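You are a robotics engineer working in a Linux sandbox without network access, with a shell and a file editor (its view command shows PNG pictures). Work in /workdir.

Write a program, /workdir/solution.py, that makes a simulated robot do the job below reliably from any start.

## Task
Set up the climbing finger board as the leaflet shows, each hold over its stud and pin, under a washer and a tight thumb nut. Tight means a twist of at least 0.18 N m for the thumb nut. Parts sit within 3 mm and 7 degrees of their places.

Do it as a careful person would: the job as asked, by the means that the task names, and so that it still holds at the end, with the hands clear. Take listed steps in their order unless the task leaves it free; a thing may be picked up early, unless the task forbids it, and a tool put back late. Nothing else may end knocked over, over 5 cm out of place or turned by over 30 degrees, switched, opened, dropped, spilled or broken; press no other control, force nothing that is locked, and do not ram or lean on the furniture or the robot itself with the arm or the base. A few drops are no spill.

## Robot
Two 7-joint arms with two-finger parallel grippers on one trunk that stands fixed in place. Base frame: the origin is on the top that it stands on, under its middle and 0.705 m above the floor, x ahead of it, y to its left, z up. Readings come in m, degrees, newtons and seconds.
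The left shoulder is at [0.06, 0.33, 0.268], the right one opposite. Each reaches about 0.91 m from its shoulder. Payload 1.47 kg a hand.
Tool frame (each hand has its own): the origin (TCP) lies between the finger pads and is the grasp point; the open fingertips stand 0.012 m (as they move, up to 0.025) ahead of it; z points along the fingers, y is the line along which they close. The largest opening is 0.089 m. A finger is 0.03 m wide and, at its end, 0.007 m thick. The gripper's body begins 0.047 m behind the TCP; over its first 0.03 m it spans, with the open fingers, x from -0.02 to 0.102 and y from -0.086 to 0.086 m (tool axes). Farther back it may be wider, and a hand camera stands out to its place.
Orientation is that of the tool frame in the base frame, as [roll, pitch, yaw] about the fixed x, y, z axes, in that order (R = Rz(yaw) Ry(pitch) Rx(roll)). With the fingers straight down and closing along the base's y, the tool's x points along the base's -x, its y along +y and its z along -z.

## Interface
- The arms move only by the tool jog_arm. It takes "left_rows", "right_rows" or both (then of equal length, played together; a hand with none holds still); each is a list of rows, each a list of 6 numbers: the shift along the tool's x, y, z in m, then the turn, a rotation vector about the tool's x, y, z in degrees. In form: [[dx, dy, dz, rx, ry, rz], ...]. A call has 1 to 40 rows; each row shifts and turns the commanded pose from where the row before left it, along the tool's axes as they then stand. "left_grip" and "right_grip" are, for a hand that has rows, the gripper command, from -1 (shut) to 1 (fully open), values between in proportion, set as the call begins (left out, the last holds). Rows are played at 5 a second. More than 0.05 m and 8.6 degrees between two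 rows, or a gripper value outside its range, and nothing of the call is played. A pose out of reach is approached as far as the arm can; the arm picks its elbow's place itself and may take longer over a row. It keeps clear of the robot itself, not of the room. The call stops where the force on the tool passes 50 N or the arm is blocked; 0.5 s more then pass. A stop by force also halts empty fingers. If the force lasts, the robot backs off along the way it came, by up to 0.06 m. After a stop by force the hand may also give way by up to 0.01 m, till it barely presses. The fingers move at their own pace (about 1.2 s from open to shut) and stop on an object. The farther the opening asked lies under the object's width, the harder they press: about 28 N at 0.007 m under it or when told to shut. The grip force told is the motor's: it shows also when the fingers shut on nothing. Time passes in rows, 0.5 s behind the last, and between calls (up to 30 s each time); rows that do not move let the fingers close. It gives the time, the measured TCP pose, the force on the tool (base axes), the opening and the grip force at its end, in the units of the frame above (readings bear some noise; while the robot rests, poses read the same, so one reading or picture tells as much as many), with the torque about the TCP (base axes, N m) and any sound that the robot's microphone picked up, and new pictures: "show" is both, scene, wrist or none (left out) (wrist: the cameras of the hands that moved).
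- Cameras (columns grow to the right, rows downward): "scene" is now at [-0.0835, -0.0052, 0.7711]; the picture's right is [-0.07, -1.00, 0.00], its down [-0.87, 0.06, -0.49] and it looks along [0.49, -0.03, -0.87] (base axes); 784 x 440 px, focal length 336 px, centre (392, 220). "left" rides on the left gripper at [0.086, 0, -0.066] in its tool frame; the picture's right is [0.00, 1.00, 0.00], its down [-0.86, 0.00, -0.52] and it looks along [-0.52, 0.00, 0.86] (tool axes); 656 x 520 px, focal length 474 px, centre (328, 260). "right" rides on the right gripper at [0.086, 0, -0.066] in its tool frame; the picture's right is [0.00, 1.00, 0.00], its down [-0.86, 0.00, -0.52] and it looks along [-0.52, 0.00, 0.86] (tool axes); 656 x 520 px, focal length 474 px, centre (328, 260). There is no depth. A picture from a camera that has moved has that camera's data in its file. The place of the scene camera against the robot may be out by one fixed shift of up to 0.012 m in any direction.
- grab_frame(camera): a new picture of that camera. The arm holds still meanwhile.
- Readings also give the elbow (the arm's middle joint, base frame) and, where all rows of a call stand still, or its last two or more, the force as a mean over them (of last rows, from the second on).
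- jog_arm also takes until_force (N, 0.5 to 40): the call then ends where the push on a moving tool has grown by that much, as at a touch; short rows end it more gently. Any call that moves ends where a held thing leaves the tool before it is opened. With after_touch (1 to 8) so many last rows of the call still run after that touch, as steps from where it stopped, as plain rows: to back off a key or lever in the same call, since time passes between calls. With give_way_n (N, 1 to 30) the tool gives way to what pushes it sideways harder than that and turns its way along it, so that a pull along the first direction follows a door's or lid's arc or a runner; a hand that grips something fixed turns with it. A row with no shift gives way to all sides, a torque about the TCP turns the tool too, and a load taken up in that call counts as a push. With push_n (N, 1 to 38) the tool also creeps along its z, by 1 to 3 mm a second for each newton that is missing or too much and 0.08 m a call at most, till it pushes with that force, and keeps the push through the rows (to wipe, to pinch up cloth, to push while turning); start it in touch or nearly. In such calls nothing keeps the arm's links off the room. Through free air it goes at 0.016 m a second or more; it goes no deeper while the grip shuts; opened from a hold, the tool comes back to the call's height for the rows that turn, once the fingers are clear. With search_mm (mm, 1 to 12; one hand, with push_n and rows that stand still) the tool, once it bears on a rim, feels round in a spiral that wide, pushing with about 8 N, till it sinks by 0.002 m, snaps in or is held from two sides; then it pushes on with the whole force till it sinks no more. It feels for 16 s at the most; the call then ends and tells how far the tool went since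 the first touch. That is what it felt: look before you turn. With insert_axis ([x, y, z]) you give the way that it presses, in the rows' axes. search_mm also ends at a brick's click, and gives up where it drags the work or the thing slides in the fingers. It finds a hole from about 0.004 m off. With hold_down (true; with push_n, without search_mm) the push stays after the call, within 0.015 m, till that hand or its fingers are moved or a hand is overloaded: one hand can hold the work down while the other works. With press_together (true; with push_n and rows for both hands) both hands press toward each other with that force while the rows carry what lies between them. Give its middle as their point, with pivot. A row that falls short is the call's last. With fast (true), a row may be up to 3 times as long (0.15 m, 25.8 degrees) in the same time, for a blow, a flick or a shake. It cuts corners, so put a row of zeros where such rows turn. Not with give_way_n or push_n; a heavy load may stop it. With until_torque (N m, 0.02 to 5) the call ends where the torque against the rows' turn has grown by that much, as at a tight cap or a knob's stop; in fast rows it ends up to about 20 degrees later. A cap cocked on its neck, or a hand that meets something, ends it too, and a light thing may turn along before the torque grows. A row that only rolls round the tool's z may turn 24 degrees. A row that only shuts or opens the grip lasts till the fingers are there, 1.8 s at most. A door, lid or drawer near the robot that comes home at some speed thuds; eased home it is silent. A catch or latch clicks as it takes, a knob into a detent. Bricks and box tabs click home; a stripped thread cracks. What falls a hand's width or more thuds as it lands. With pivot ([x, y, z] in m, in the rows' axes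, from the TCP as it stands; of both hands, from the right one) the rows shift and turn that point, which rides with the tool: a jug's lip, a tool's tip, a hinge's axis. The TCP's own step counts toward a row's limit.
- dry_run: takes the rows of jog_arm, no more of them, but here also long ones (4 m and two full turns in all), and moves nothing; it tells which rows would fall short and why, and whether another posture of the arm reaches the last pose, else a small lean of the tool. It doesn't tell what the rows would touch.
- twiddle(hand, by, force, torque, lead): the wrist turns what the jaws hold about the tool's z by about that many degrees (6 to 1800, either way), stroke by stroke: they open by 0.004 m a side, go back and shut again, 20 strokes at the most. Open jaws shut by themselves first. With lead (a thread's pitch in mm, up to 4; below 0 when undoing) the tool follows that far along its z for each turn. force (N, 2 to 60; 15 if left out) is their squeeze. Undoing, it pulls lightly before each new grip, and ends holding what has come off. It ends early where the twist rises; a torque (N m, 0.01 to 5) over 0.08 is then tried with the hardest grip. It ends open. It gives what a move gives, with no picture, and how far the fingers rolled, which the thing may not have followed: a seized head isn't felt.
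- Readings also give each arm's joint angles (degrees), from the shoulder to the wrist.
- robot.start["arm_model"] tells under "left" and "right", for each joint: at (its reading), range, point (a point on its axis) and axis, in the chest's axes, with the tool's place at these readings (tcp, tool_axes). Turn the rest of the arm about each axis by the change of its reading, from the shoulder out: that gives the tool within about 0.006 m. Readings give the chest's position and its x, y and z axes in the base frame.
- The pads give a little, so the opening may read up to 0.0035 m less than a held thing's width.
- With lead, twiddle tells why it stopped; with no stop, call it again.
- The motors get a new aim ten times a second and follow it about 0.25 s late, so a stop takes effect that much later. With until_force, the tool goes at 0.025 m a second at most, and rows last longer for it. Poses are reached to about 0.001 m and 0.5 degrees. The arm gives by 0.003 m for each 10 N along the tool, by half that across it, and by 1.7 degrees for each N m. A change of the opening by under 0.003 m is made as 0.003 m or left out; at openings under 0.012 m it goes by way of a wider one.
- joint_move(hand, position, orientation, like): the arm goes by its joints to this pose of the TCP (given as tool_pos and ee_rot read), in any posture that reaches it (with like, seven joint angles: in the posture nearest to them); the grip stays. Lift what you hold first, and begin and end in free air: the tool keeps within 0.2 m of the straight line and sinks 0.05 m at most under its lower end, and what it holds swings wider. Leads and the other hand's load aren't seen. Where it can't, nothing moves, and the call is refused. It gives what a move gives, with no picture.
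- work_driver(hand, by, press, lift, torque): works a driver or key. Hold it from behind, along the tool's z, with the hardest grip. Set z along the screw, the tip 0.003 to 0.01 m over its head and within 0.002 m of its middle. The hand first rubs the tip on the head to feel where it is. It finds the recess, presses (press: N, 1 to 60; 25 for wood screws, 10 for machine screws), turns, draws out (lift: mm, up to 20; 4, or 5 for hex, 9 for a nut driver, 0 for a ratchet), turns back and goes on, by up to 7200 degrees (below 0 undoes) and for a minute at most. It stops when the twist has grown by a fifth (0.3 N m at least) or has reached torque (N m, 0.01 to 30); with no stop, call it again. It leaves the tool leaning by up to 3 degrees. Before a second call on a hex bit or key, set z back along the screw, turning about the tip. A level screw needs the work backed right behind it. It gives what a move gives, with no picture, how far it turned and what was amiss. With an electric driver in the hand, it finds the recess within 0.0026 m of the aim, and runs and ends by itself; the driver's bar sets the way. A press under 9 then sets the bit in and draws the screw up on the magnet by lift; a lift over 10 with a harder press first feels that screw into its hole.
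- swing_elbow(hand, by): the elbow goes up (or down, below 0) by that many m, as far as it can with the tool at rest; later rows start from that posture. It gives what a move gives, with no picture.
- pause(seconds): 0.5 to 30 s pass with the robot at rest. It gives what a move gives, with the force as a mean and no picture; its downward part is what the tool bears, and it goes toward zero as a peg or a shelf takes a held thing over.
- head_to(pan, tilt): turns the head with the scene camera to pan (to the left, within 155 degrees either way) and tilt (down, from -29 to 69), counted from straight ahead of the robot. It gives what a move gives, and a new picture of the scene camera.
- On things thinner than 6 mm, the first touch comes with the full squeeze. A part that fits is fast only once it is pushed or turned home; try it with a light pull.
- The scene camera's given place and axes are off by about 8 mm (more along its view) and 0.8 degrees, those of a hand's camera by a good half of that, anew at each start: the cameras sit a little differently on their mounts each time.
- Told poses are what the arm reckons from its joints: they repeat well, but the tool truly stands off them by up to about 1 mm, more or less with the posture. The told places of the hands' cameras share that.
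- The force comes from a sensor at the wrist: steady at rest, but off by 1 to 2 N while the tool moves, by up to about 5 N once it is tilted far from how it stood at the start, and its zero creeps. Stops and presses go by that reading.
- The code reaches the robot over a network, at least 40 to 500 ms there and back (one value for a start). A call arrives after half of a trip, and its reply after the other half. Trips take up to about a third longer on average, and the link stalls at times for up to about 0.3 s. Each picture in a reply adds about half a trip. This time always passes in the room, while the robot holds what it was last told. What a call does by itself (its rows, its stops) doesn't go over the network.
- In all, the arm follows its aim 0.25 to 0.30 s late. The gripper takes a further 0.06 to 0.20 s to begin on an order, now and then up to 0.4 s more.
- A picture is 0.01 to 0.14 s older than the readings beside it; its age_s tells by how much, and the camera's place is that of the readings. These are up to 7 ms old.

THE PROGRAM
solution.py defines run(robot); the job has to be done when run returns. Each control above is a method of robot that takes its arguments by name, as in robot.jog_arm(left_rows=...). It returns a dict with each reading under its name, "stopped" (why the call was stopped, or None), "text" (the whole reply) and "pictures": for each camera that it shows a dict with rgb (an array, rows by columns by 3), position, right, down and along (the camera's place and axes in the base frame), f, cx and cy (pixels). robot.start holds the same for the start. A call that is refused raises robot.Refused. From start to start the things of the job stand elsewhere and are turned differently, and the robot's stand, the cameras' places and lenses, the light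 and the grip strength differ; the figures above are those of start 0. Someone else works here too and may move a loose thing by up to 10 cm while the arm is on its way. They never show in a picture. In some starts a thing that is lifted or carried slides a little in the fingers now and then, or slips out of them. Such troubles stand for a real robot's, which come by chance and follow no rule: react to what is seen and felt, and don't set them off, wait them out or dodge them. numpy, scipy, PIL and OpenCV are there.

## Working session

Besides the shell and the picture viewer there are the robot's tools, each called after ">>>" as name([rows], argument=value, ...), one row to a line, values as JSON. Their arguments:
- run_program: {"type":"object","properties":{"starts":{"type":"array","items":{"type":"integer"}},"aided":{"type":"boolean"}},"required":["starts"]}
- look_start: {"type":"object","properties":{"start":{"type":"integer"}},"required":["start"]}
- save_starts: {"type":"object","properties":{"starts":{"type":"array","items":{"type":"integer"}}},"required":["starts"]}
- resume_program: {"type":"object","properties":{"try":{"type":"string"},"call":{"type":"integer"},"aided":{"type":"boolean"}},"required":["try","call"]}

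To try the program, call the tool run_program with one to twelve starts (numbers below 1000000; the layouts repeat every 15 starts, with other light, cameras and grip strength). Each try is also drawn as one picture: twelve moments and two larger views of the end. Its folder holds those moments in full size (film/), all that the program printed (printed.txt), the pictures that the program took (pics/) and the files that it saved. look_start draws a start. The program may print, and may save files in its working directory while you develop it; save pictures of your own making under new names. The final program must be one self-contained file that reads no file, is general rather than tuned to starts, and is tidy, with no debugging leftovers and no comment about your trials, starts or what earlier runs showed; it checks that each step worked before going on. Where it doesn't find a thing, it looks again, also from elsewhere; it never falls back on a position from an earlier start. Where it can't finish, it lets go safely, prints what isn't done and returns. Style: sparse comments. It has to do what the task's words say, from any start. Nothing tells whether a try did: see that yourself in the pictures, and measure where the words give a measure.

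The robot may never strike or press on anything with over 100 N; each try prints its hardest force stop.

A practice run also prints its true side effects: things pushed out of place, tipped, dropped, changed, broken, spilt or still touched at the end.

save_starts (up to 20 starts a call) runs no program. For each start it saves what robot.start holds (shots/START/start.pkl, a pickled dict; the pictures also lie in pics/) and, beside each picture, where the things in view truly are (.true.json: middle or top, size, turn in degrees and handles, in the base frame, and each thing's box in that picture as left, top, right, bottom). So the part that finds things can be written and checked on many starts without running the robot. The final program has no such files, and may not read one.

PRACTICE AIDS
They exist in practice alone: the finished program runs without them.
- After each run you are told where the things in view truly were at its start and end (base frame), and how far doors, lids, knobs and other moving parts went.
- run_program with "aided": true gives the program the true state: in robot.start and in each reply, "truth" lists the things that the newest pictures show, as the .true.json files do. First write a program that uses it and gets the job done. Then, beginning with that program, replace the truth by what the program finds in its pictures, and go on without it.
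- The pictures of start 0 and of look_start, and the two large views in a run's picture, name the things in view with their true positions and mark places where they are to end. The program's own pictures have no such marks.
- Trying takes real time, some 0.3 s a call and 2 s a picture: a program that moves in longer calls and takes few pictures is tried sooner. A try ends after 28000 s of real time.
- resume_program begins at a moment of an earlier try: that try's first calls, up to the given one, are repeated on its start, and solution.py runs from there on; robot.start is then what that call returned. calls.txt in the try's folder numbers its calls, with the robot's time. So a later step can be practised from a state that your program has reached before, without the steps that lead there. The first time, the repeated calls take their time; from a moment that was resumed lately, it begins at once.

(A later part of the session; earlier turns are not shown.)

>>> run_program(starts=[126,127,128,129,130,131,132,133,134,135,136,137], aided=false)

```text
start 126: the program ran to its end; ended at 1636 s after 655 calls; force stops 0; side effects: none; picture: runs/045_start126/film.png
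truly, at the start (base frame, m): red climbing hold middle [0.212, -0.029, 0.02], turned 150.0 degrees; thick washer middle [0.683, 0.148, 0.018], turned 45.0 degrees; blue climbing hold middle [0.333, -0.246, 0.02], turned 114.0 degrees; thick washer middle [0.724, 0.19, 0.018], turned 45.0 degrees; yellow climbing hold middle [0.166, -0.187, 0.02], turned 45.0 degrees; thick washer middle [0.765, 0.231, 0.018], turned 45.0 degrees; green climbing hold middle [0.413, -0.191, 0.019], turned -149.0 degrees; thick washer middle [0.806, 0.272, 0.018], turned 45.0 degrees; dark finger rung middle [0.122, -0.132, 0.019], turned 62.0 degrees; pale finger rung middle [0.092, -0.071, 0.016], turned 45.0 degrees; climbing peg middle [0.585, 0.327, 0.044], turned -147.0 degrees; climbing peg middle [0.783, 0.308, 0.044], turned 168.0 degrees; climbing peg middle [0.641, 0.446, 0.044], turned 75.0 degrees; thumb nut middle [0.611, 0.266, 0.017], turned 11.0 degrees; thumb nut middle [0.559, 0.238, 0.017], turned -33.0 degrees; thumb nut middle [0.791, 0.183, 0.013], turned -125.0 degrees
truly, at the end (base frame, m): red climbing hold middle [0.293, 0.057, 0.037], turned 45.0 degrees; blue climbing hold middle [0.451, 0.207, 0.037], turned 135.0 degrees; thick washer middle [0.455, 0.212, 0.05], turned 28.0 degrees; yellow climbing hold middle [0.382, -0.02, 0.037], turned -45.0 degrees; thick washer middle [0.376, -0.026, 0.05], turned 29.0 degrees; green climbing hold middle [0.533, 0.135, 0.037], turned -135.0 degrees; thick washer middle [0.529, 0.137, 0.05], turned 57.0 degrees; dark finger rung middle [0.36, 0.149, 0.036], turned 45.0 degrees; pale finger rung middle [0.396, 0.112, 0.033], turned 45.0 degrees; climbing peg middle [0.438, 0.07, 0.041], turned -162.0 degrees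; climbing peg middle [0.499, 0.066, 0.041], turned 153.0 degrees; climbing peg middle [0.442, 0.009, 0.041], turned 59.0 degrees; thumb nut middle [0.455, 0.212, 0.06], turned -4.0 degrees; thumb nut middle [0.3, 0.05, 0.06], turned -48.0 degrees; thumb nut middle [0.529, 0.138, 0.06], turned -62.0 degrees; thumb nut middle [0.376, -0.026, 0.06], turned 176.0 degrees
truly, parts that move: coffee mill drawer slides from 0 (shut) to 75 (open) mm: 0 at the start, 0 to 0 on the way, 0 at the end; coffee mill crank turns from 0 (shut) to 360 (open) degrees: 0 at the start, 0 to 0 on the way, 0 at the end

start 127: the program ran to its end; ended at 1771 s after 737 calls; force stops 0; side effects: none; picture: runs/045_start127/film.png
truly, at the start (base frame, m): red climbing hold middle [0.279, -0.082, 0.02], turned 113.0 degrees; thick washer middle [0.683, 0.148, 0.018], turned 45.0 degrees; thick washer middle [0.724, 0.19, 0.018], turned 45.0 degrees; yellow climbing hold middle [0.166, -0.187, 0.02], turned 45.0 degrees; thick washer middle [0.765, 0.231, 0.018], turned 45.0 degrees; green climbing hold middle [0.389, -0.211, 0.02], turned -170.0 degrees; thick washer middle [0.806, 0.272, 0.018], turned 45.0 degrees; dark finger rung middle [0.062, -0.186, 0.017], turned 66.0 degrees; pale finger rung middle [0.145, -0.069, 0.016], turned -125.0 degrees; climbing peg middle [0.574, 0.518, 0.012], turned 47.0 degrees; climbing peg middle [0.593, 0.398, 0.044], turned 30.0 degrees; climbing peg middle [0.589, 0.313, 0.044], turned 112.0 degrees; thumb nut middle [0.822, 0.214, 0.013], turned 68.0 degrees; thumb nut middle [0.488, 0.331, 0.017], turned 17.0 degrees; thumb nut middle [0.719, 0.419, 0.013], turned 62.0 degrees; thumb nut middle [0.648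, 0.118, 0.01], turned 146.0 degrees
truly, at the end (base frame, m): red climbing hold middle [0.294, 0.056, 0.037], turned 45.0 degrees; blue climbing hold middle [0.451, 0.206, 0.037], turned 135.0 degrees; thick washer middle [0.456, 0.211, 0.05], turned 62.0 degrees; yellow climbing hold middle [0.383, -0.021, 0.037], turned -43.0 degrees; thick washer middle [0.377, -0.027, 0.05], turned 26.0 degrees; green climbing hold middle [0.533, 0.134, 0.037], turned -135.0 degrees; thick washer middle [0.529, 0.137, 0.05], turned 56.0 degrees; dark finger rung middle [0.36, 0.149, 0.036], turned -135.0 degrees; pale finger rung middle [0.397, 0.112, 0.033], turned 45.0 degrees; climbing peg middle [0.5, 0.065, 0.041], turned -75.0 degrees; climbing peg middle [0.443, 0.009, 0.041], turned 14.0 degrees; climbing peg middle [0.439, 0.069, 0.041], turned 98.0 degrees; thumb nut middle [0.53, 0.137, 0.06], turned 83.0 degrees; thumb nut middle [0.301, 0.05, 0.06], turned 1.0 degrees; thumb nut middle [0.377, -0.027, 0.06], turned 57.0 degrees; thumb nut middle [0.456, 0.211, 0.06], turned 146.0 degrees
truly, parts that move: coffee mill crank turns from 0 (shut) to 360 (open) degrees: 0 at the start, 0 to 0 on the way, 0 at the end; coffee mill drawer slides from 0 (shut) to 75 (open) mm: 0 at the start, 0 to 0 on the way, 0 at the end

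start 128: the program ran to its end; ended at 1787 s after 722 calls; force stops 0; side effects: none; picture: runs/045_start128/film.png
truly, at the start (base frame, m): red climbing hold middle [0.253, -0.106, 0.02], turned 53.0 degrees; thick washer middle [0.683, 0.148, 0.018], turned 45.0 degrees; blue climbing hold middle [0.228, -0.236, 0.02], turned -56.0 degrees; thick washer middle [0.724, 0.19, 0.018], turned 45.0 degrees; yellow climbing hold middle [0.166, -0.187, 0.02], turned 45.0 degrees; thick washer middle [0.765, 0.231, 0.018], turned 45.0 degrees; green climbing hold middle [0.377, -0.212, 0.02], turned -150.0 degrees; thick washer middle [0.806, 0.272, 0.018], turned 45.0 degrees; dark finger rung middle [0.175, -0.069, 0.019], turned 45.0 degrees; pale finger rung middle [0.081, -0.136, 0.016], turned 171.0 degrees; climbing peg middle [0.753, 0.432, 0.012], turned -44.0 degrees; climbing peg middle [0.652, 0.335, 0.044], turned 17.0 degrees; climbing peg middle [0.599, 0.155, 0.034], turned -60.0 degrees; thumb nut middle [0.615, 0.492, 0.017], turned -116.0 degrees; thumb nut middle [0.71, 0.097, 0.01], turned -33.0 degrees; thumb nut middle [0.625, 0.291, 0.017], turned -75.0 degrees
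truly, at the end (base frame, m): red climbing hold middle [0.291, 0.059, 0.037], turned 45.0 degrees; blue climbing hold middle [0.448, 0.21, 0.037], turned 135.0 degrees; yellow climbing hold middle [0.379, -0.018, 0.037], turned -45.0 degrees; thick washer middle [0.374, -0.024, 0.05], turned 27.0 degrees; green climbing hold middle [0.531, 0.137, 0.037], turned -135.0 degrees; dark finger rung middle [0.363, 0.157, 0.036], turned 45.0 degrees; pale finger rung middle [0.394, 0.115, 0.033], turned -135.0 degrees; climbing peg middle [0.497, 0.069, 0.041], turned -63.0 degrees; climbing peg middle [0.436, 0.073, 0.041], turned 1.0 degrees; climbing peg middle [0.441, 0.012, 0.041], turned -96.0 degrees; thumb nut middle [0.374, -0.023, 0.06], turned -124.0 degrees; thumb nut middle [0.527, 0.14, 0.06], turned -31.0 degrees; thumb nut middle [0.453, 0.215, 0.06], turned -95.0 degrees; thumb nut middle [0.298, 0.053, 0.06], turned -5.0 degrees; coffee dripper middle [0.616, 0.767, 0.159], turned -55.0 degrees; finger board leaflet middle [0.239, 0.27, 0.133], turned 45.0 degrees
Stopped: the dark rung does not come free. Not done: dark rung.

start 129: the program ran to its end; ended at 1780 s after 656 calls; force stops 0; side effects: none; picture: runs/045_start129/film.png
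truly, at the start (base frame, m): red climbing hold middle [0.231, -0.107, 0.02], turned -141.0 degrees; thick washer middle [0.683, 0.148, 0.018], turned 45.0 degrees; blue climbing hold middle [0.272, -0.298, 0.02], turned 118.0 degrees; thick washer middle [0.724, 0.19, 0.018], turned 45.0 degrees; yellow climbing hold middle [0.166, -0.187, 0.02], turned 45.0 degrees; thick washer middle [0.765, 0.231, 0.018], turned 45.0 degrees; green climbing hold middle [0.307, -0.194, 0.02], turned 62.0 degrees; thick washer middle [0.806, 0.272, 0.018], turned 45.0 degrees; dark finger rung middle [0.131, -0.136, 0.019], turned -136.0 degrees; pale finger rung middle [0.092, -0.071, 0.016], turned 45.0 degrees; climbing peg middle [0.568, 0.388, 0.044], turned -76.0 degrees; climbing peg middle [0.463, 0.284, 0.035], turned 0.0 degrees; climbing peg middle [0.632, 0.3, 0.044], turned -107.0 degrees; thumb nut middle [0.771, 0.367, 0.013], turned 119.0 degrees; thumb nut middle [0.516, 0.346, 0.017], turned 166.0 degrees; thumb nut middle [0.619, 0.436, 0.017], turned 57.0 degrees
truly, at the end (base frame, m): red climbing hold middle [0.294, 0.057, 0.037], turned 45.0 degrees; blue climbing hold middle [0.451, 0.207, 0.037], turned 134.0 degrees; thick washer middle [0.456, 0.211, 0.05], turned 60.0 degrees; yellow climbing hold middle [0.382, -0.021, 0.037], turned -46.0 degrees; green climbing hold middle [0.534, 0.133, 0.037], turned -135.0 degrees; thick washer middle [0.53, 0.137, 0.05], turned 57.0 degrees; dark finger rung middle [0.36, 0.149, 0.036], turned -135.0 degrees; pale finger rung middle [0.397, 0.112, 0.033], turned 45.0 degrees; climbing peg middle [0.439, 0.07, 0.041], turned -90.0 degrees; climbing peg middle [0.444, 0.008, 0.041], turned -5.0 degrees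; climbing peg middle [0.5, 0.064, 0.041], turned -122.0 degrees; thumb nut middle [0.53, 0.137, 0.06], turned 85.0 degrees; thumb nut middle [0.301, 0.05, 0.06], turned 130.0 degrees; thumb nut middle [0.456, 0.211, 0.06], turned 38.0 degrees; thumb nut middle [0.377, -0.027, 0.06], turned 86.0 degrees; coffee dripper middle [0.616, 0.767, 0.159], turned -55.0 degrees

start 130: the program ran to its end; ended at 1914 s after 708 calls; force stops 0; side effects: none; picture: runs/045_start130/film.png
truly, at the start (base frame, m): red climbing hold middle [0.231, -0.04, 0.02], turned -55.0 degrees; thick washer middle [0.694, 0.14, 0.018], turned 45.0 degrees; blue climbing hold middle [0.035, -0.171, 0.017], turned 149.0 degrees; thick washer middle [0.735, 0.182, 0.018], turned 45.0 degrees; yellow climbing hold middle [0.166, -0.187, 0.02], turned 45.0 degrees; thick washer middle [0.776, 0.223, 0.018], turned 45.0 degrees; green climbing hold middle [0.373, -0.2, 0.02], turned -152.0 degrees; thick washer middle [0.817, 0.264, 0.018], turned 45.0 degrees; dark finger rung middle [0.27, -0.249, 0.019], turned -30.0 degrees; pale finger rung middle [0.182, -0.278, 0.016], turned -128.0 degrees; climbing peg middle [0.634, 0.387, 0.044], turned -85.0 degrees; climbing peg middle [0.573, 0.389, 0.044], turned 41.0 degrees; climbing peg middle [0.766, 0.355, 0.044], turned 144.0 degrees; thumb nut middle [0.637, 0.471, 0.017], turned 25.0 degrees; thumb nut middle [0.612, 0.257, 0.017], turned 153.0 degrees; thumb nut middle [0.502, 0.304, 0.017], turned 69.0 degrees
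truly, at the end (base frame, m): red climbing hold middle [0.295, 0.054, 0.037], turned 45.0 degrees; thick washer middle [0.301, 0.048, 0.05], turned 30.0 degrees; blue climbing hold middle [0.45, 0.206, 0.037], turned 135.0 degrees; thick washer middle [0.455, 0.211, 0.05], turned 59.0 degrees; yellow climbing hold middle [0.383, -0.022, 0.037], turned -45.0 degrees; thick washer middle [0.377, -0.028, 0.05], turned 22.0 degrees; green climbing hold middle [0.533, 0.134, 0.037], turned -135.0 degrees; thick washer middle [0.529, 0.137, 0.05], turned 57.0 degrees; dark finger rung middle [0.36, 0.147, 0.036], turned -134.0 degrees; pale finger rung middle [0.396, 0.111, 0.033], turned 45.0 degrees; climbing peg middle [0.444, 0.008, 0.041], turned -70.0 degrees; climbing peg middle [0.439, 0.069, 0.041], turned 26.0 degrees; climbing peg middle [0.5, 0.065, 0.041], turned 159.0 degrees; thumb nut middle [0.378, -0.028, 0.06], turned 22.0 degrees; thumb nut middle [0.455, 0.211, 0.06], turned 146.0 degrees; thumb nut middle [0.301, 0.048, 0.06], turned 57.0 degrees

start 131: the program ran to its end; ended at 1695 s after 712 calls; force stops 0; side effects: none; picture: runs/045_start131/film.png
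truly, at the start (base frame, m): red climbing hold middle [0.235, -0.106, 0.02], turned 103.0 degrees; thick washer middle [0.683, 0.148, 0.018], turned 45.0 degrees; blue climbing hold middle [0.268, -0.311, 0.02], turned 97.0 degrees; thick washer middle [0.724, 0.19, 0.018], turned 45.0 degrees; yellow climbing hold middle [0.166, -0.187, 0.02], turned 45.0 degrees; thick washer middle [0.765, 0.231, 0.018], turned 45.0 degrees; green climbing hold middle [0.357, -0.228, 0.02], turned 5.0 degrees; thick washer middle [0.806, 0.272, 0.018], turned 45.0 degrees; dark finger rung middle [0.126, -0.045, 0.019], turned 146.0 degrees; pale finger rung middle [0.074, -0.143, 0.016], turned -109.0 degrees; climbing peg middle [0.578, 0.455, 0.044], turned -28.0 degrees; climbing peg middle [0.632, 0.365, 0.044], turned -104.0 degrees; climbing peg middle [0.505, 0.281, 0.044], turned 4.0 degrees; thumb nut middle [0.682, 0.302, 0.017], turned 93.0 degrees; thumb nut middle [0.631, 0.156, 0.017], turned 128.0 degrees; thumb nut middle [0.711, 0.364, 0.017], turned -18.0 degrees
truly, at the end (base frame, m): red climbing hold middle [0.295, 0.055, 0.037], turned 45.0 degrees; blue climbing hold middle [0.449, 0.206, 0.037], turned 135.0 degrees; thick washer middle [0.455, 0.211, 0.05], turned 56.0 degrees; yellow climbing hold middle [0.382, -0.022, 0.037], turned -45.0 degrees; thick washer middle [0.377, -0.027, 0.05], turned 59.0 degrees; green climbing hold middle [0.532, 0.134, 0.037], turned -135.0 degrees; thick washer middle [0.529, 0.137, 0.05], turned 28.0 degrees; dark finger rung middle [0.359, 0.148, 0.036], turned -135.0 degrees; pale finger rung middle [0.396, 0.111, 0.033], turned -135.0 degrees; climbing peg middle [0.444, 0.008, 0.041], turned -12.0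 degrees; climbing peg middle [0.5, 0.066, 0.041], turned -116.0 degrees; climbing peg middle [0.439, 0.069, 0.041], turned -12.0 degrees; thumb nut middle [0.454, 0.211, 0.06], turned 89.0 degrees; thumb nut middle [0.3, 0.049, 0.06], turned 119.0 degrees; thumb nut middle [0.377, -0.027, 0.06], turned -33.0 degrees; thumb nut middle [0.529, 0.137, 0.06], turned 85.0 degrees
truly, parts that move: coffee mill crank turns from 0 (shut) to 360 (open) degrees: 0 at the start, 0 to 0 on the way, 0 at the end

start 132: the program ran to its end; ended at 1657 s after 679 calls; force stops 0; side effects: none; picture: runs/045_start132/film.png
truly, at the start (base frame, m): red climbing hold middle [0.253, -0.106, 0.02], turned 53.0 degrees; blue climbing hold middle [0.427, -0.171, 0.017], turned -122.0 degrees; thick washer middle [0.724, 0.19, 0.018], turned 45.0 degrees; yellow climbing hold middle [0.166, -0.187, 0.02], turned 45.0 degrees; green climbing hold middle [0.336, -0.237, 0.02], turned -74.0 degrees; dark finger rung middle [0.085, -0.13, 0.019], turned 98.0 degrees; pale finger rung middle [0.223, -0.327, 0.016], turned 126.0 degrees; climbing peg middle [0.605, 0.483, 0.044], turned -110.0 degrees; climbing peg middle [0.636, 0.358, 0.044], turned -107.0 degrees; climbing peg middle [0.759, 0.308, 0.044], turned -107.0 degrees; thumb nut middle [0.61, 0.247, 0.017], turned 115.0 degrees; thumb nut middle [0.677, 0.284, 0.017], turned -152.0 degrees; thumb nut middle [0.741, 0.128, 0.01], turned -1.0 degrees; thumb nut middle [0.518, 0.267, 0.017], turned 42.0 degrees; coffee dripper middle [0.616, 0.767, 0.159], turned -55.0 degrees
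truly, at the end (base frame, m): red climbing hold middle [0.293, 0.056, 0.037], turned 45.0 degrees; blue climbing hold middle [0.45, 0.206, 0.037], turned 135.0 degrees; thick washer middle [0.455, 0.211, 0.05], turned 28.0 degrees; yellow climbing hold middle [0.381, -0.022, 0.037], turned -45.0 degrees; thick washer middle [0.375, -0.027, 0.05], turned 30.0 degrees; green climbing hold middle [0.533, 0.133, 0.037], turned -136.0 degrees; thick washer middle [0.528, 0.136, 0.05], turned 27.0 degrees; dark finger rung middle [0.359, 0.148, 0.036], turned -135.0 degrees; pale finger rung middle [0.396, 0.111, 0.033], turned -135.0 degrees; climbing peg middle [0.438, 0.068, 0.041], turned -124.0 degrees; climbing peg middle [0.442, 0.008, 0.041], turned -119.0 degrees; climbing peg middle [0.499, 0.064, 0.041], turned -117.0 degrees; thumb nut middle [0.455, 0.211, 0.06], turned 94.0 degrees; thumb nut middle [0.376, -0.027, 0.06], turned -158.0 degrees; thumb nut middle [0.529, 0.136, 0.06], turned -46.0 degrees; thumb nut middle [0.3, 0.049, 0.06], turned 23.0 degrees

start 133: the program ran to its end; ended at 1751 s after 743 calls; force stops 0; side effects: none; picture: runs/045_start133/film.png
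truly, at the start (base frame, m): red climbing hold middle [0.253, -0.106, 0.02], turned 53.0 degrees; thick washer middle [0.683, 0.148, 0.018], turned 45.0 degrees; blue climbing hold middle [0.3, -0.251, 0.02], turned -27.0 degrees; thick washer middle [0.724, 0.19, 0.018], turned 45.0 degrees; yellow climbing hold middle [0.166, -0.187, 0.02], turned 45.0 degrees; thick washer middle [0.765, 0.231, 0.018], turned 45.0 degrees; green climbing hold middle [0.405, -0.187, 0.02], turned 6.0 degrees; thick washer middle [0.806, 0.272, 0.018], turned 45.0 degrees; dark finger rung middle [0.175, -0.069, 0.019], turned 45.0 degrees; pale finger rung middle [0.092, -0.071, 0.016], turned 45.0 degrees; climbing peg middle [0.728, 0.11, 0.035], turned -104.0 degrees; climbing peg middle [0.615, 0.219, 0.044], turned 123.0 degrees; climbing peg middle [0.805, 0.38, 0.012], turned -44.0 degrees; thumb nut middle [0.505, 0.402, 0.01], turned -80.0 degrees; thumb nut middle [0.573, 0.257, 0.017], turned -89.0 degrees; thumb nut middle [0.703, 0.253, 0.017], turned 130.0 degrees
truly, at the end (base frame, m): red climbing hold middle [0.29, 0.057, 0.037], turned 45.0 degrees; blue climbing hold middle [0.448, 0.207, 0.037], turned 135.0 degrees; thick washer middle [0.453, 0.211, 0.05], turned 29.0 degrees; yellow climbing hold middle [0.379, -0.02, 0.037], turned -46.0 degrees; thick washer middle [0.373, -0.026, 0.05], turned 56.0 degrees; green climbing hold middle [0.531, 0.134, 0.037], turned -135.0 degrees; thick washer middle [0.527, 0.136, 0.05], turned 56.0 degrees; dark finger rung middle [0.357, 0.149, 0.036], turned 45.0 degrees; pale finger rung middle [0.394, 0.112, 0.033], turned 44.0 degrees; climbing peg middle [0.439, 0.009, 0.041], turned -119.0 degrees; climbing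 peg middle [0.435, 0.07, 0.041], turned 110.0 degrees; climbing peg middle [0.497, 0.065, 0.041], turned -87.0 degrees; thumb nut middle [0.527, 0.137, 0.06], turned -96.0 degrees; thumb nut middle [0.297, 0.051, 0.06], turned -114.0 degrees; thumb nut middle [0.373, -0.026, 0.06], turned 112.0 degrees; thumb nut middle [0.453, 0.212, 0.06], turned -178.0 degrees

start 134: the program ran to its end; ended at 1801 s after 698 calls; force stops 0; side effects: none; picture: runs/045_start134/film.png
truly, at the start (base frame, m): red climbing hold middle [0.25, -0.065, 0.02], turned -23.0 degrees; thick washer middle [0.683, 0.148, 0.018], turned 45.0 degrees; blue climbing hold middle [0.274, -0.301, 0.02], turned 24.0 degrees; thick washer middle [0.724, 0.19, 0.018], turned 45.0 degrees; yellow climbing hold middle [0.166, -0.187, 0.02], turned 45.0 degrees; thick washer middle [0.765, 0.231, 0.018], turned 45.0 degrees; green climbing hold middle [0.356, -0.201, 0.02], turned -131.0 degrees; thick washer middle [0.806, 0.272, 0.018], turned 45.0 degrees; dark finger rung middle [0.077, -0.156, 0.019], turned -124.0 degrees; pale finger rung middle [0.092, -0.071, 0.016], turned 45.0 degrees; climbing peg middle [0.79, 0.16, 0.035], turned 56.0 degrees; climbing peg middle [0.795, 0.322, 0.044], turned 114.0 degrees; climbing peg middle [0.532, 0.252, 0.044], turned -47.0 degrees; thumb nut middle [0.728, 0.375, 0.017], turned -148.0 degrees; thumb nut middle [0.492, 0.314, 0.017], turned -26.0 degrees; thumb nut middle [0.538, 0.344, 0.017], turned 59.0 degrees
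truly, at the end (base frame, m): red climbing hold middle [0.291, 0.059, 0.037], turned 44.0 degrees; thick washer middle [0.298, 0.053, 0.05], turned 29.0 degrees; blue climbing hold middle [0.45, 0.208, 0.037], turned 134.0 degrees; thick washer middle [0.455, 0.212, 0.05], turned 57.0 degrees; yellow climbing hold middle [0.379, -0.019, 0.037], turned -46.0 degrees; thick washer middle [0.373, -0.025, 0.05], turned 58.0 degrees; green climbing hold middle [0.532, 0.133, 0.037], turned -136.0 degrees; thick washer middle [0.528, 0.137, 0.05], turned 63.0 degrees; dark finger rung middle [0.358, 0.151, 0.036], turned -136.0 degrees; pale finger rung middle [0.395, 0.114, 0.033], turned -136.0 degrees; climbing peg middle [0.498, 0.065, 0.041], turned 42.0 degrees; climbing peg middle [0.44, 0.01, 0.041], turned 100.0 degrees; climbing peg middle [0.437, 0.07, 0.041], turned -62.0 degrees; thumb nut middle [0.528, 0.137, 0.06], turned -157.0 degrees; thumb nut middle [0.298, 0.052, 0.06], turned -35.0 degrees; thumb nut middle [0.455, 0.212, 0.06], turned 63.0 degrees

start 135: the program ran to its end; ended at 1612 s after 662 calls; force stops 0; side effects: none; picture: runs/045_start135/film.png
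truly, at the start (base frame, m): red climbing hold middle [0.221, -0.08, 0.02], turned 178.0 degrees; thick washer middle [0.683, 0.148, 0.018], turned 45.0 degrees; blue climbing hold middle [0.184, -0.289, 0.02], turned 22.0 degrees; thick washer middle [0.724, 0.19, 0.018], turned 45.0 degrees; yellow climbing hold middle [0.138, -0.207, 0.02], turned 46.0 degrees; thick washer middle [0.765, 0.231, 0.018], turned 45.0 degrees; green climbing hold middle [0.275, -0.221, 0.02], turned -40.0 degrees; thick washer middle [0.806, 0.272, 0.018], turned 45.0 degrees; dark finger rung middle [0.096, -0.132, 0.019], turned 45.0 degrees; pale finger rung middle [0.062, -0.091, 0.016], turned 46.0 degrees; climbing peg middle [0.562, 0.38, 0.044], turned -5.0 degrees; climbing peg middle [0.438, 0.293, 0.013], turned -47.0 degrees; climbing peg middle [0.588, 0.21, 0.044], turned 156.0 degrees; thumb nut middle [0.626, 0.443, 0.017], turned -30.0 degrees; thumb nut middle [0.581, 0.479, 0.01], turned -57.0 degrees; thumb nut middle [0.859, 0.284, 0.011], turned -118.0 degrees
truly, at the end (base frame, m): red climbing hold middle [0.295, 0.053, 0.037], turned 46.0 degrees; blue climbing hold middle [0.448, 0.205, 0.037], turned 136.0 degrees; thick washer middle [0.454, 0.21, 0.05], turned 35.0 degrees; yellow climbing hold middle [0.384, -0.023, 0.037], turned -44.0 degrees; thick washer middle [0.378, -0.029, 0.05], turned 54.0 degrees; green climbing hold middle [0.533, 0.134, 0.037], turned -135.0 degrees; thick washer middle [0.529, 0.137, 0.05], turned 60.0 degrees; dark finger rung middle [0.359, 0.146, 0.036], turned 46.0 degrees; pale finger rung middle [0.396, 0.11, 0.033], turned 46.0 degrees; climbing peg middle [0.44, 0.068, 0.041], turned 10.0 degrees; climbing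 peg middle [0.5, 0.065, 0.041], turned 139.0 degrees; climbing peg middle [0.444, 0.007, 0.041], turned 170.0 degrees; thumb nut middle [0.454, 0.21, 0.06], turned -33.0 degrees; thumb nut middle [0.301, 0.046, 0.06], turned -63.0 degrees; thumb nut middle [0.529, 0.137, 0.06], turned -123.0 degrees; thumb nut middle [0.378, -0.029, 0.06], turned 179.0 degrees
truly, parts that move: coffee mill crank turns from 0 (shut) to 360 (open) degrees: 0 at the start, 0 to 0 on the way, 0 at the end

start 136: the program ran to its end; ended at 2337 s after 958 calls; force stops 0; side effects: none; picture: runs/045_start136/film.png
truly, at the start (base frame, m): red climbing hold middle [0.253, -0.106, 0.02], turned 53.0 degrees; thick washer middle [0.683, 0.148, 0.018], turned 45.0 degrees; blue climbing hold middle [0.226, -0.298, 0.02], turned 107.0 degrees; thick washer middle [0.724, 0.19, 0.018], turned 45.0 degrees; yellow climbing hold middle [0.166, -0.187, 0.02], turned 45.0 degrees; thick washer middle [0.765, 0.231, 0.018], turned 45.0 degrees; green climbing hold middle [0.352, -0.242, 0.02], turned 53.0 degrees; thick washer middle [0.806, 0.272, 0.018], turned 45.0 degrees; dark finger rung middle [0.175, -0.069, 0.019], turned 45.0 degrees; pale finger rung middle [0.129, -0.015, 0.016], turned 70.0 degrees; climbing peg middle [0.58, 0.279, 0.044], turned -154.0 degrees; climbing peg middle [0.696, 0.491, 0.012], turned -44.0 degrees; climbing peg middle [0.764, 0.288, 0.044], turned -80.0 degrees; thumb nut middle [0.659, 0.313, 0.017], turned -41.0 degrees; thumb nut middle [0.513, 0.337, 0.017], turned 165.0 degrees; thumb nut middle [0.672, 0.236, 0.017], turned 160.0 degrees
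truly, at the end (base frame, m): red climbing hold middle [0.294, 0.057, 0.037], turned 45.0 degrees; blue climbing hold middle [0.451, 0.206, 0.037], turned 135.0 degrees; thick washer middle [0.455, 0.212, 0.05], turned 60.0 degrees; yellow climbing hold middle [0.381, -0.021, 0.037], turned -45.0 degrees; thick washer middle [0.375, -0.027, 0.05], turned 33.0 degrees; green climbing hold middle [0.533, 0.134, 0.037], turned -135.0 degrees; thick washer middle [0.53, 0.137, 0.05], turned 57.0 degrees; dark finger rung middle [0.36, 0.149, 0.036], turned 45.0 degrees; pale finger rung middle [0.396, 0.112, 0.033], turned 45.0 degrees; climbing peg middle [0.438, 0.07, 0.041], turned -169.0 degrees; climbing peg middle [0.499, 0.065, 0.041], turned -129.0 degrees; climbing peg middle [0.443, 0.008, 0.041], turned -94.0 degrees; thumb nut middle [0.455, 0.211, 0.06], turned -69.0 degrees; thumb nut middle [0.3, 0.05, 0.06], turned 130.0 degrees; thumb nut middle [0.376, -0.027, 0.06], turned 88.0 degrees; thumb nut middle [0.529, 0.137, 0.06], turned -4.0 degrees
truly, parts that move: coffee mill crank turns from 0 (shut) to 360 (open) degrees: 0 at the start, 0 to 0 on the way, 0 at the end

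start 137: the program ran to its end; ended at 1792 s after 801 calls; force stops 0; side effects: none; picture: runs/045_start137/film.png
truly, at the start (base frame, m): red climbing hold middle [0.255, -0.083, 0.02], turned 33.0 degrees; thick washer middle [0.683, 0.148, 0.018], turned 45.0 degrees; blue climbing hold middle [0.232, -0.325, 0.02], turned 156.0 degrees; thick washer middle [0.724, 0.19, 0.018], turned 45.0 degrees; yellow climbing hold middle [0.166, -0.187, 0.02], turned 45.0 degrees; thick washer middle [0.765, 0.231, 0.018], turned 45.0 degrees; green climbing hold middle [0.389, -0.209, 0.02], turned -116.0 degrees; thick washer middle [0.806, 0.272, 0.018], turned 45.0 degrees; dark finger rung middle [0.175, -0.069, 0.019], turned 45.0 degrees; pale finger rung middle [0.072, -0.16, 0.016], turned 34.0 degrees; climbing peg middle [0.703, 0.383, 0.044], turned -1.0 degrees; climbing peg middle [0.527, 0.351, 0.044], turned 106.0 degrees; climbing peg middle [0.617, 0.303, 0.044], turned -17.0 degrees; thumb nut middle [0.829, 0.221, 0.013], turned -112.0 degrees; thumb nut middle [0.777, 0.161, 0.01], turned 95.0 degrees; thumb nut middle [0.552, 0.245, 0.017], turned -142.0 degrees
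truly, at the end (base frame, m): red climbing hold middle [0.288, 0.061, 0.037], turned 44.0 degrees; thick washer middle [0.295, 0.054, 0.05], turned 55.0 degrees; blue climbing hold middle [0.449, 0.208, 0.037], turned 134.0 degrees; yellow climbing hold middle [0.375, -0.019, 0.037], turned -47.0 degrees; thick washer middle [0.37, -0.024, 0.05], turned 28.0 degrees; green climbing hold middle [0.529, 0.133, 0.037], turned -136.0 degrees; dark finger rung middle [0.357, 0.152, 0.036], turned 44.0 degrees; pale finger rung middle [0.387, 0.109, 0.033], turned 44.0 degrees; climbing peg middle [0.495, 0.065, 0.041], turned -16.0 degrees; climbing peg middle [0.434, 0.071, 0.041], turned 91.0 degrees; climbing peg middle [0.437, 0.01, 0.041], turned -31.0 degrees; thumb nut middle [0.526, 0.136, 0.06], turned -61.0 degrees; thumb nut middle [0.369, -0.024, 0.06], turned 83.0 degrees; thumb nut middle [0.295, 0.054, 0.06], turned -158.0 degrees; thumb nut middle [0.453, 0.212, 0.06], turned -31.0 degrees; coffee dripper middle [0.616, 0.767, 0.159], turned -55.0 degrees
truly, parts that move: coffee mill crank turns from 0 (shut) to 360 (open) degrees: 0 at the start, 0 to 0 on the way, 0 at the end
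Stopped: the pale rung does not come free. Not done: pale rung.
```

```bash
cd /workdir; cat m115b.py; ls runs/045_start137 runs/045_start137/pics | head -30; for s in 126 127 128 129 130 131 132 133 134 135 136 137; do echo "$s: $(cat runs/045_start$s/printed.txt)"; done; ls src; wc -l src/*.py
```

```text
exec(open('dv.py').read())
import json
run=sys.argv[1]
files=sorted(glob.glob(f'runs/{run}/pics/*.png'))[3:]
arms={'left':FA(),'right':FA()}
def view(k):
    f=files[k];j=json.load(open(f[:-4]+'.json'));j['rgb']=cv2.imread(f)[:,:,::-1].copy()
    C=np.eye(4);C[:3,:3]=np.c_[j['right'],j['down'],j['along']];C[:3,3]=j['position']
    a=arms['left' if 'left' in f else 'right'];a.tcp=C@inv(MOUNT);a.opening=.089;return View(j,a)
calls=[l.split()[0] for l in open(f'runs/{run}/calls.txt') if 'grab_frame' in l]
print(len(files),len(calls),[os.path.basename(f)[4] for f in files[:30]])
B=flat_pose(.4155,.0925,0,45)
for ids in (range(3,9),range(16,22)):
    V=[view(k) for k in ids];f=fit_mount(B,V);print(show(f.pose),f.score,f.holes,show(inv(MOUNT)@V[0].arm.mount))
    V[0].arm.room.board=f.pose;V[0].arm.calibrated=True
B=f.pose
if __name__=='__main__':
  for k in range(28,len(files)):
    v=view(k);v.opening=.04;out=[]
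    for name,y in(('dark',.078),('pale',.026)):
        T=B@flat_pose(0,y,BOARD_TOP);sh=RUNGS[name]
        if not any(v.sees(apply(T,(x,0,sh.height))) for x in(-.035,.035)): out.append('-');continue
        f=best_fit(sh,[T@flat_pose(dx*MM,0,0) for dx in(-8,-4,0,4,8)],[v],doubts=(4,3,.1,.02,.02,1),reaches=(8,5,3,2))
        out.append('%s %s sc %.2f h %.2f seen %.2f'%(name,np.round((inv(T)@f.pose)[:2,3]*1e3,1),f.score,f.holes,f.seen))
    if out!=['-','-']: print(k,'call',calls[k],os.path.basename(files[k]),*out,sep=' | ')
runs/045_start137:
calls.txt
film
film.png
pics
printed.txt
solution.py

runs/045_start137/pics:
000_left.json
000_left.png
000_right.json
000_right.png
000_scene.json
000_scene.png
006_right.json
006_right.png
008_right.json
008_right.png
011_right.json
011_right.png
015_right.json
015_right.png
017_right.json
017_right.png
019_right.json
019_right.png
022_right.json
022_right.png
025_right.json
126: 
127: 
128: Stopped: the dark rung does not come free. Not done: dark rung.
129: 
130: 
131: 
132: 
133: 
134: 
135: 
136: 
137: Stopped: the pale rung does not come free. Not done: pale rung.
a_geom.py
b_kin.py
c_shapes.py
d_view.py
e0_fit.py
e1_find.py
f_room.py
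g_arm.py
h_survey.py
i_plan.py
j_job.py
   127 src/a_geom.py
   122 src/b_kin.py
   142 src/c_shapes.py
   146 src/d_view.py
    92 src/e0_fit.py
   227 src/e1_find.py
   201 src/f_room.py
   385 src/g_arm.py
   338 src/h_survey.py
   277 src/i_plan.py
   476 src/j_job.py
  2533 total
```

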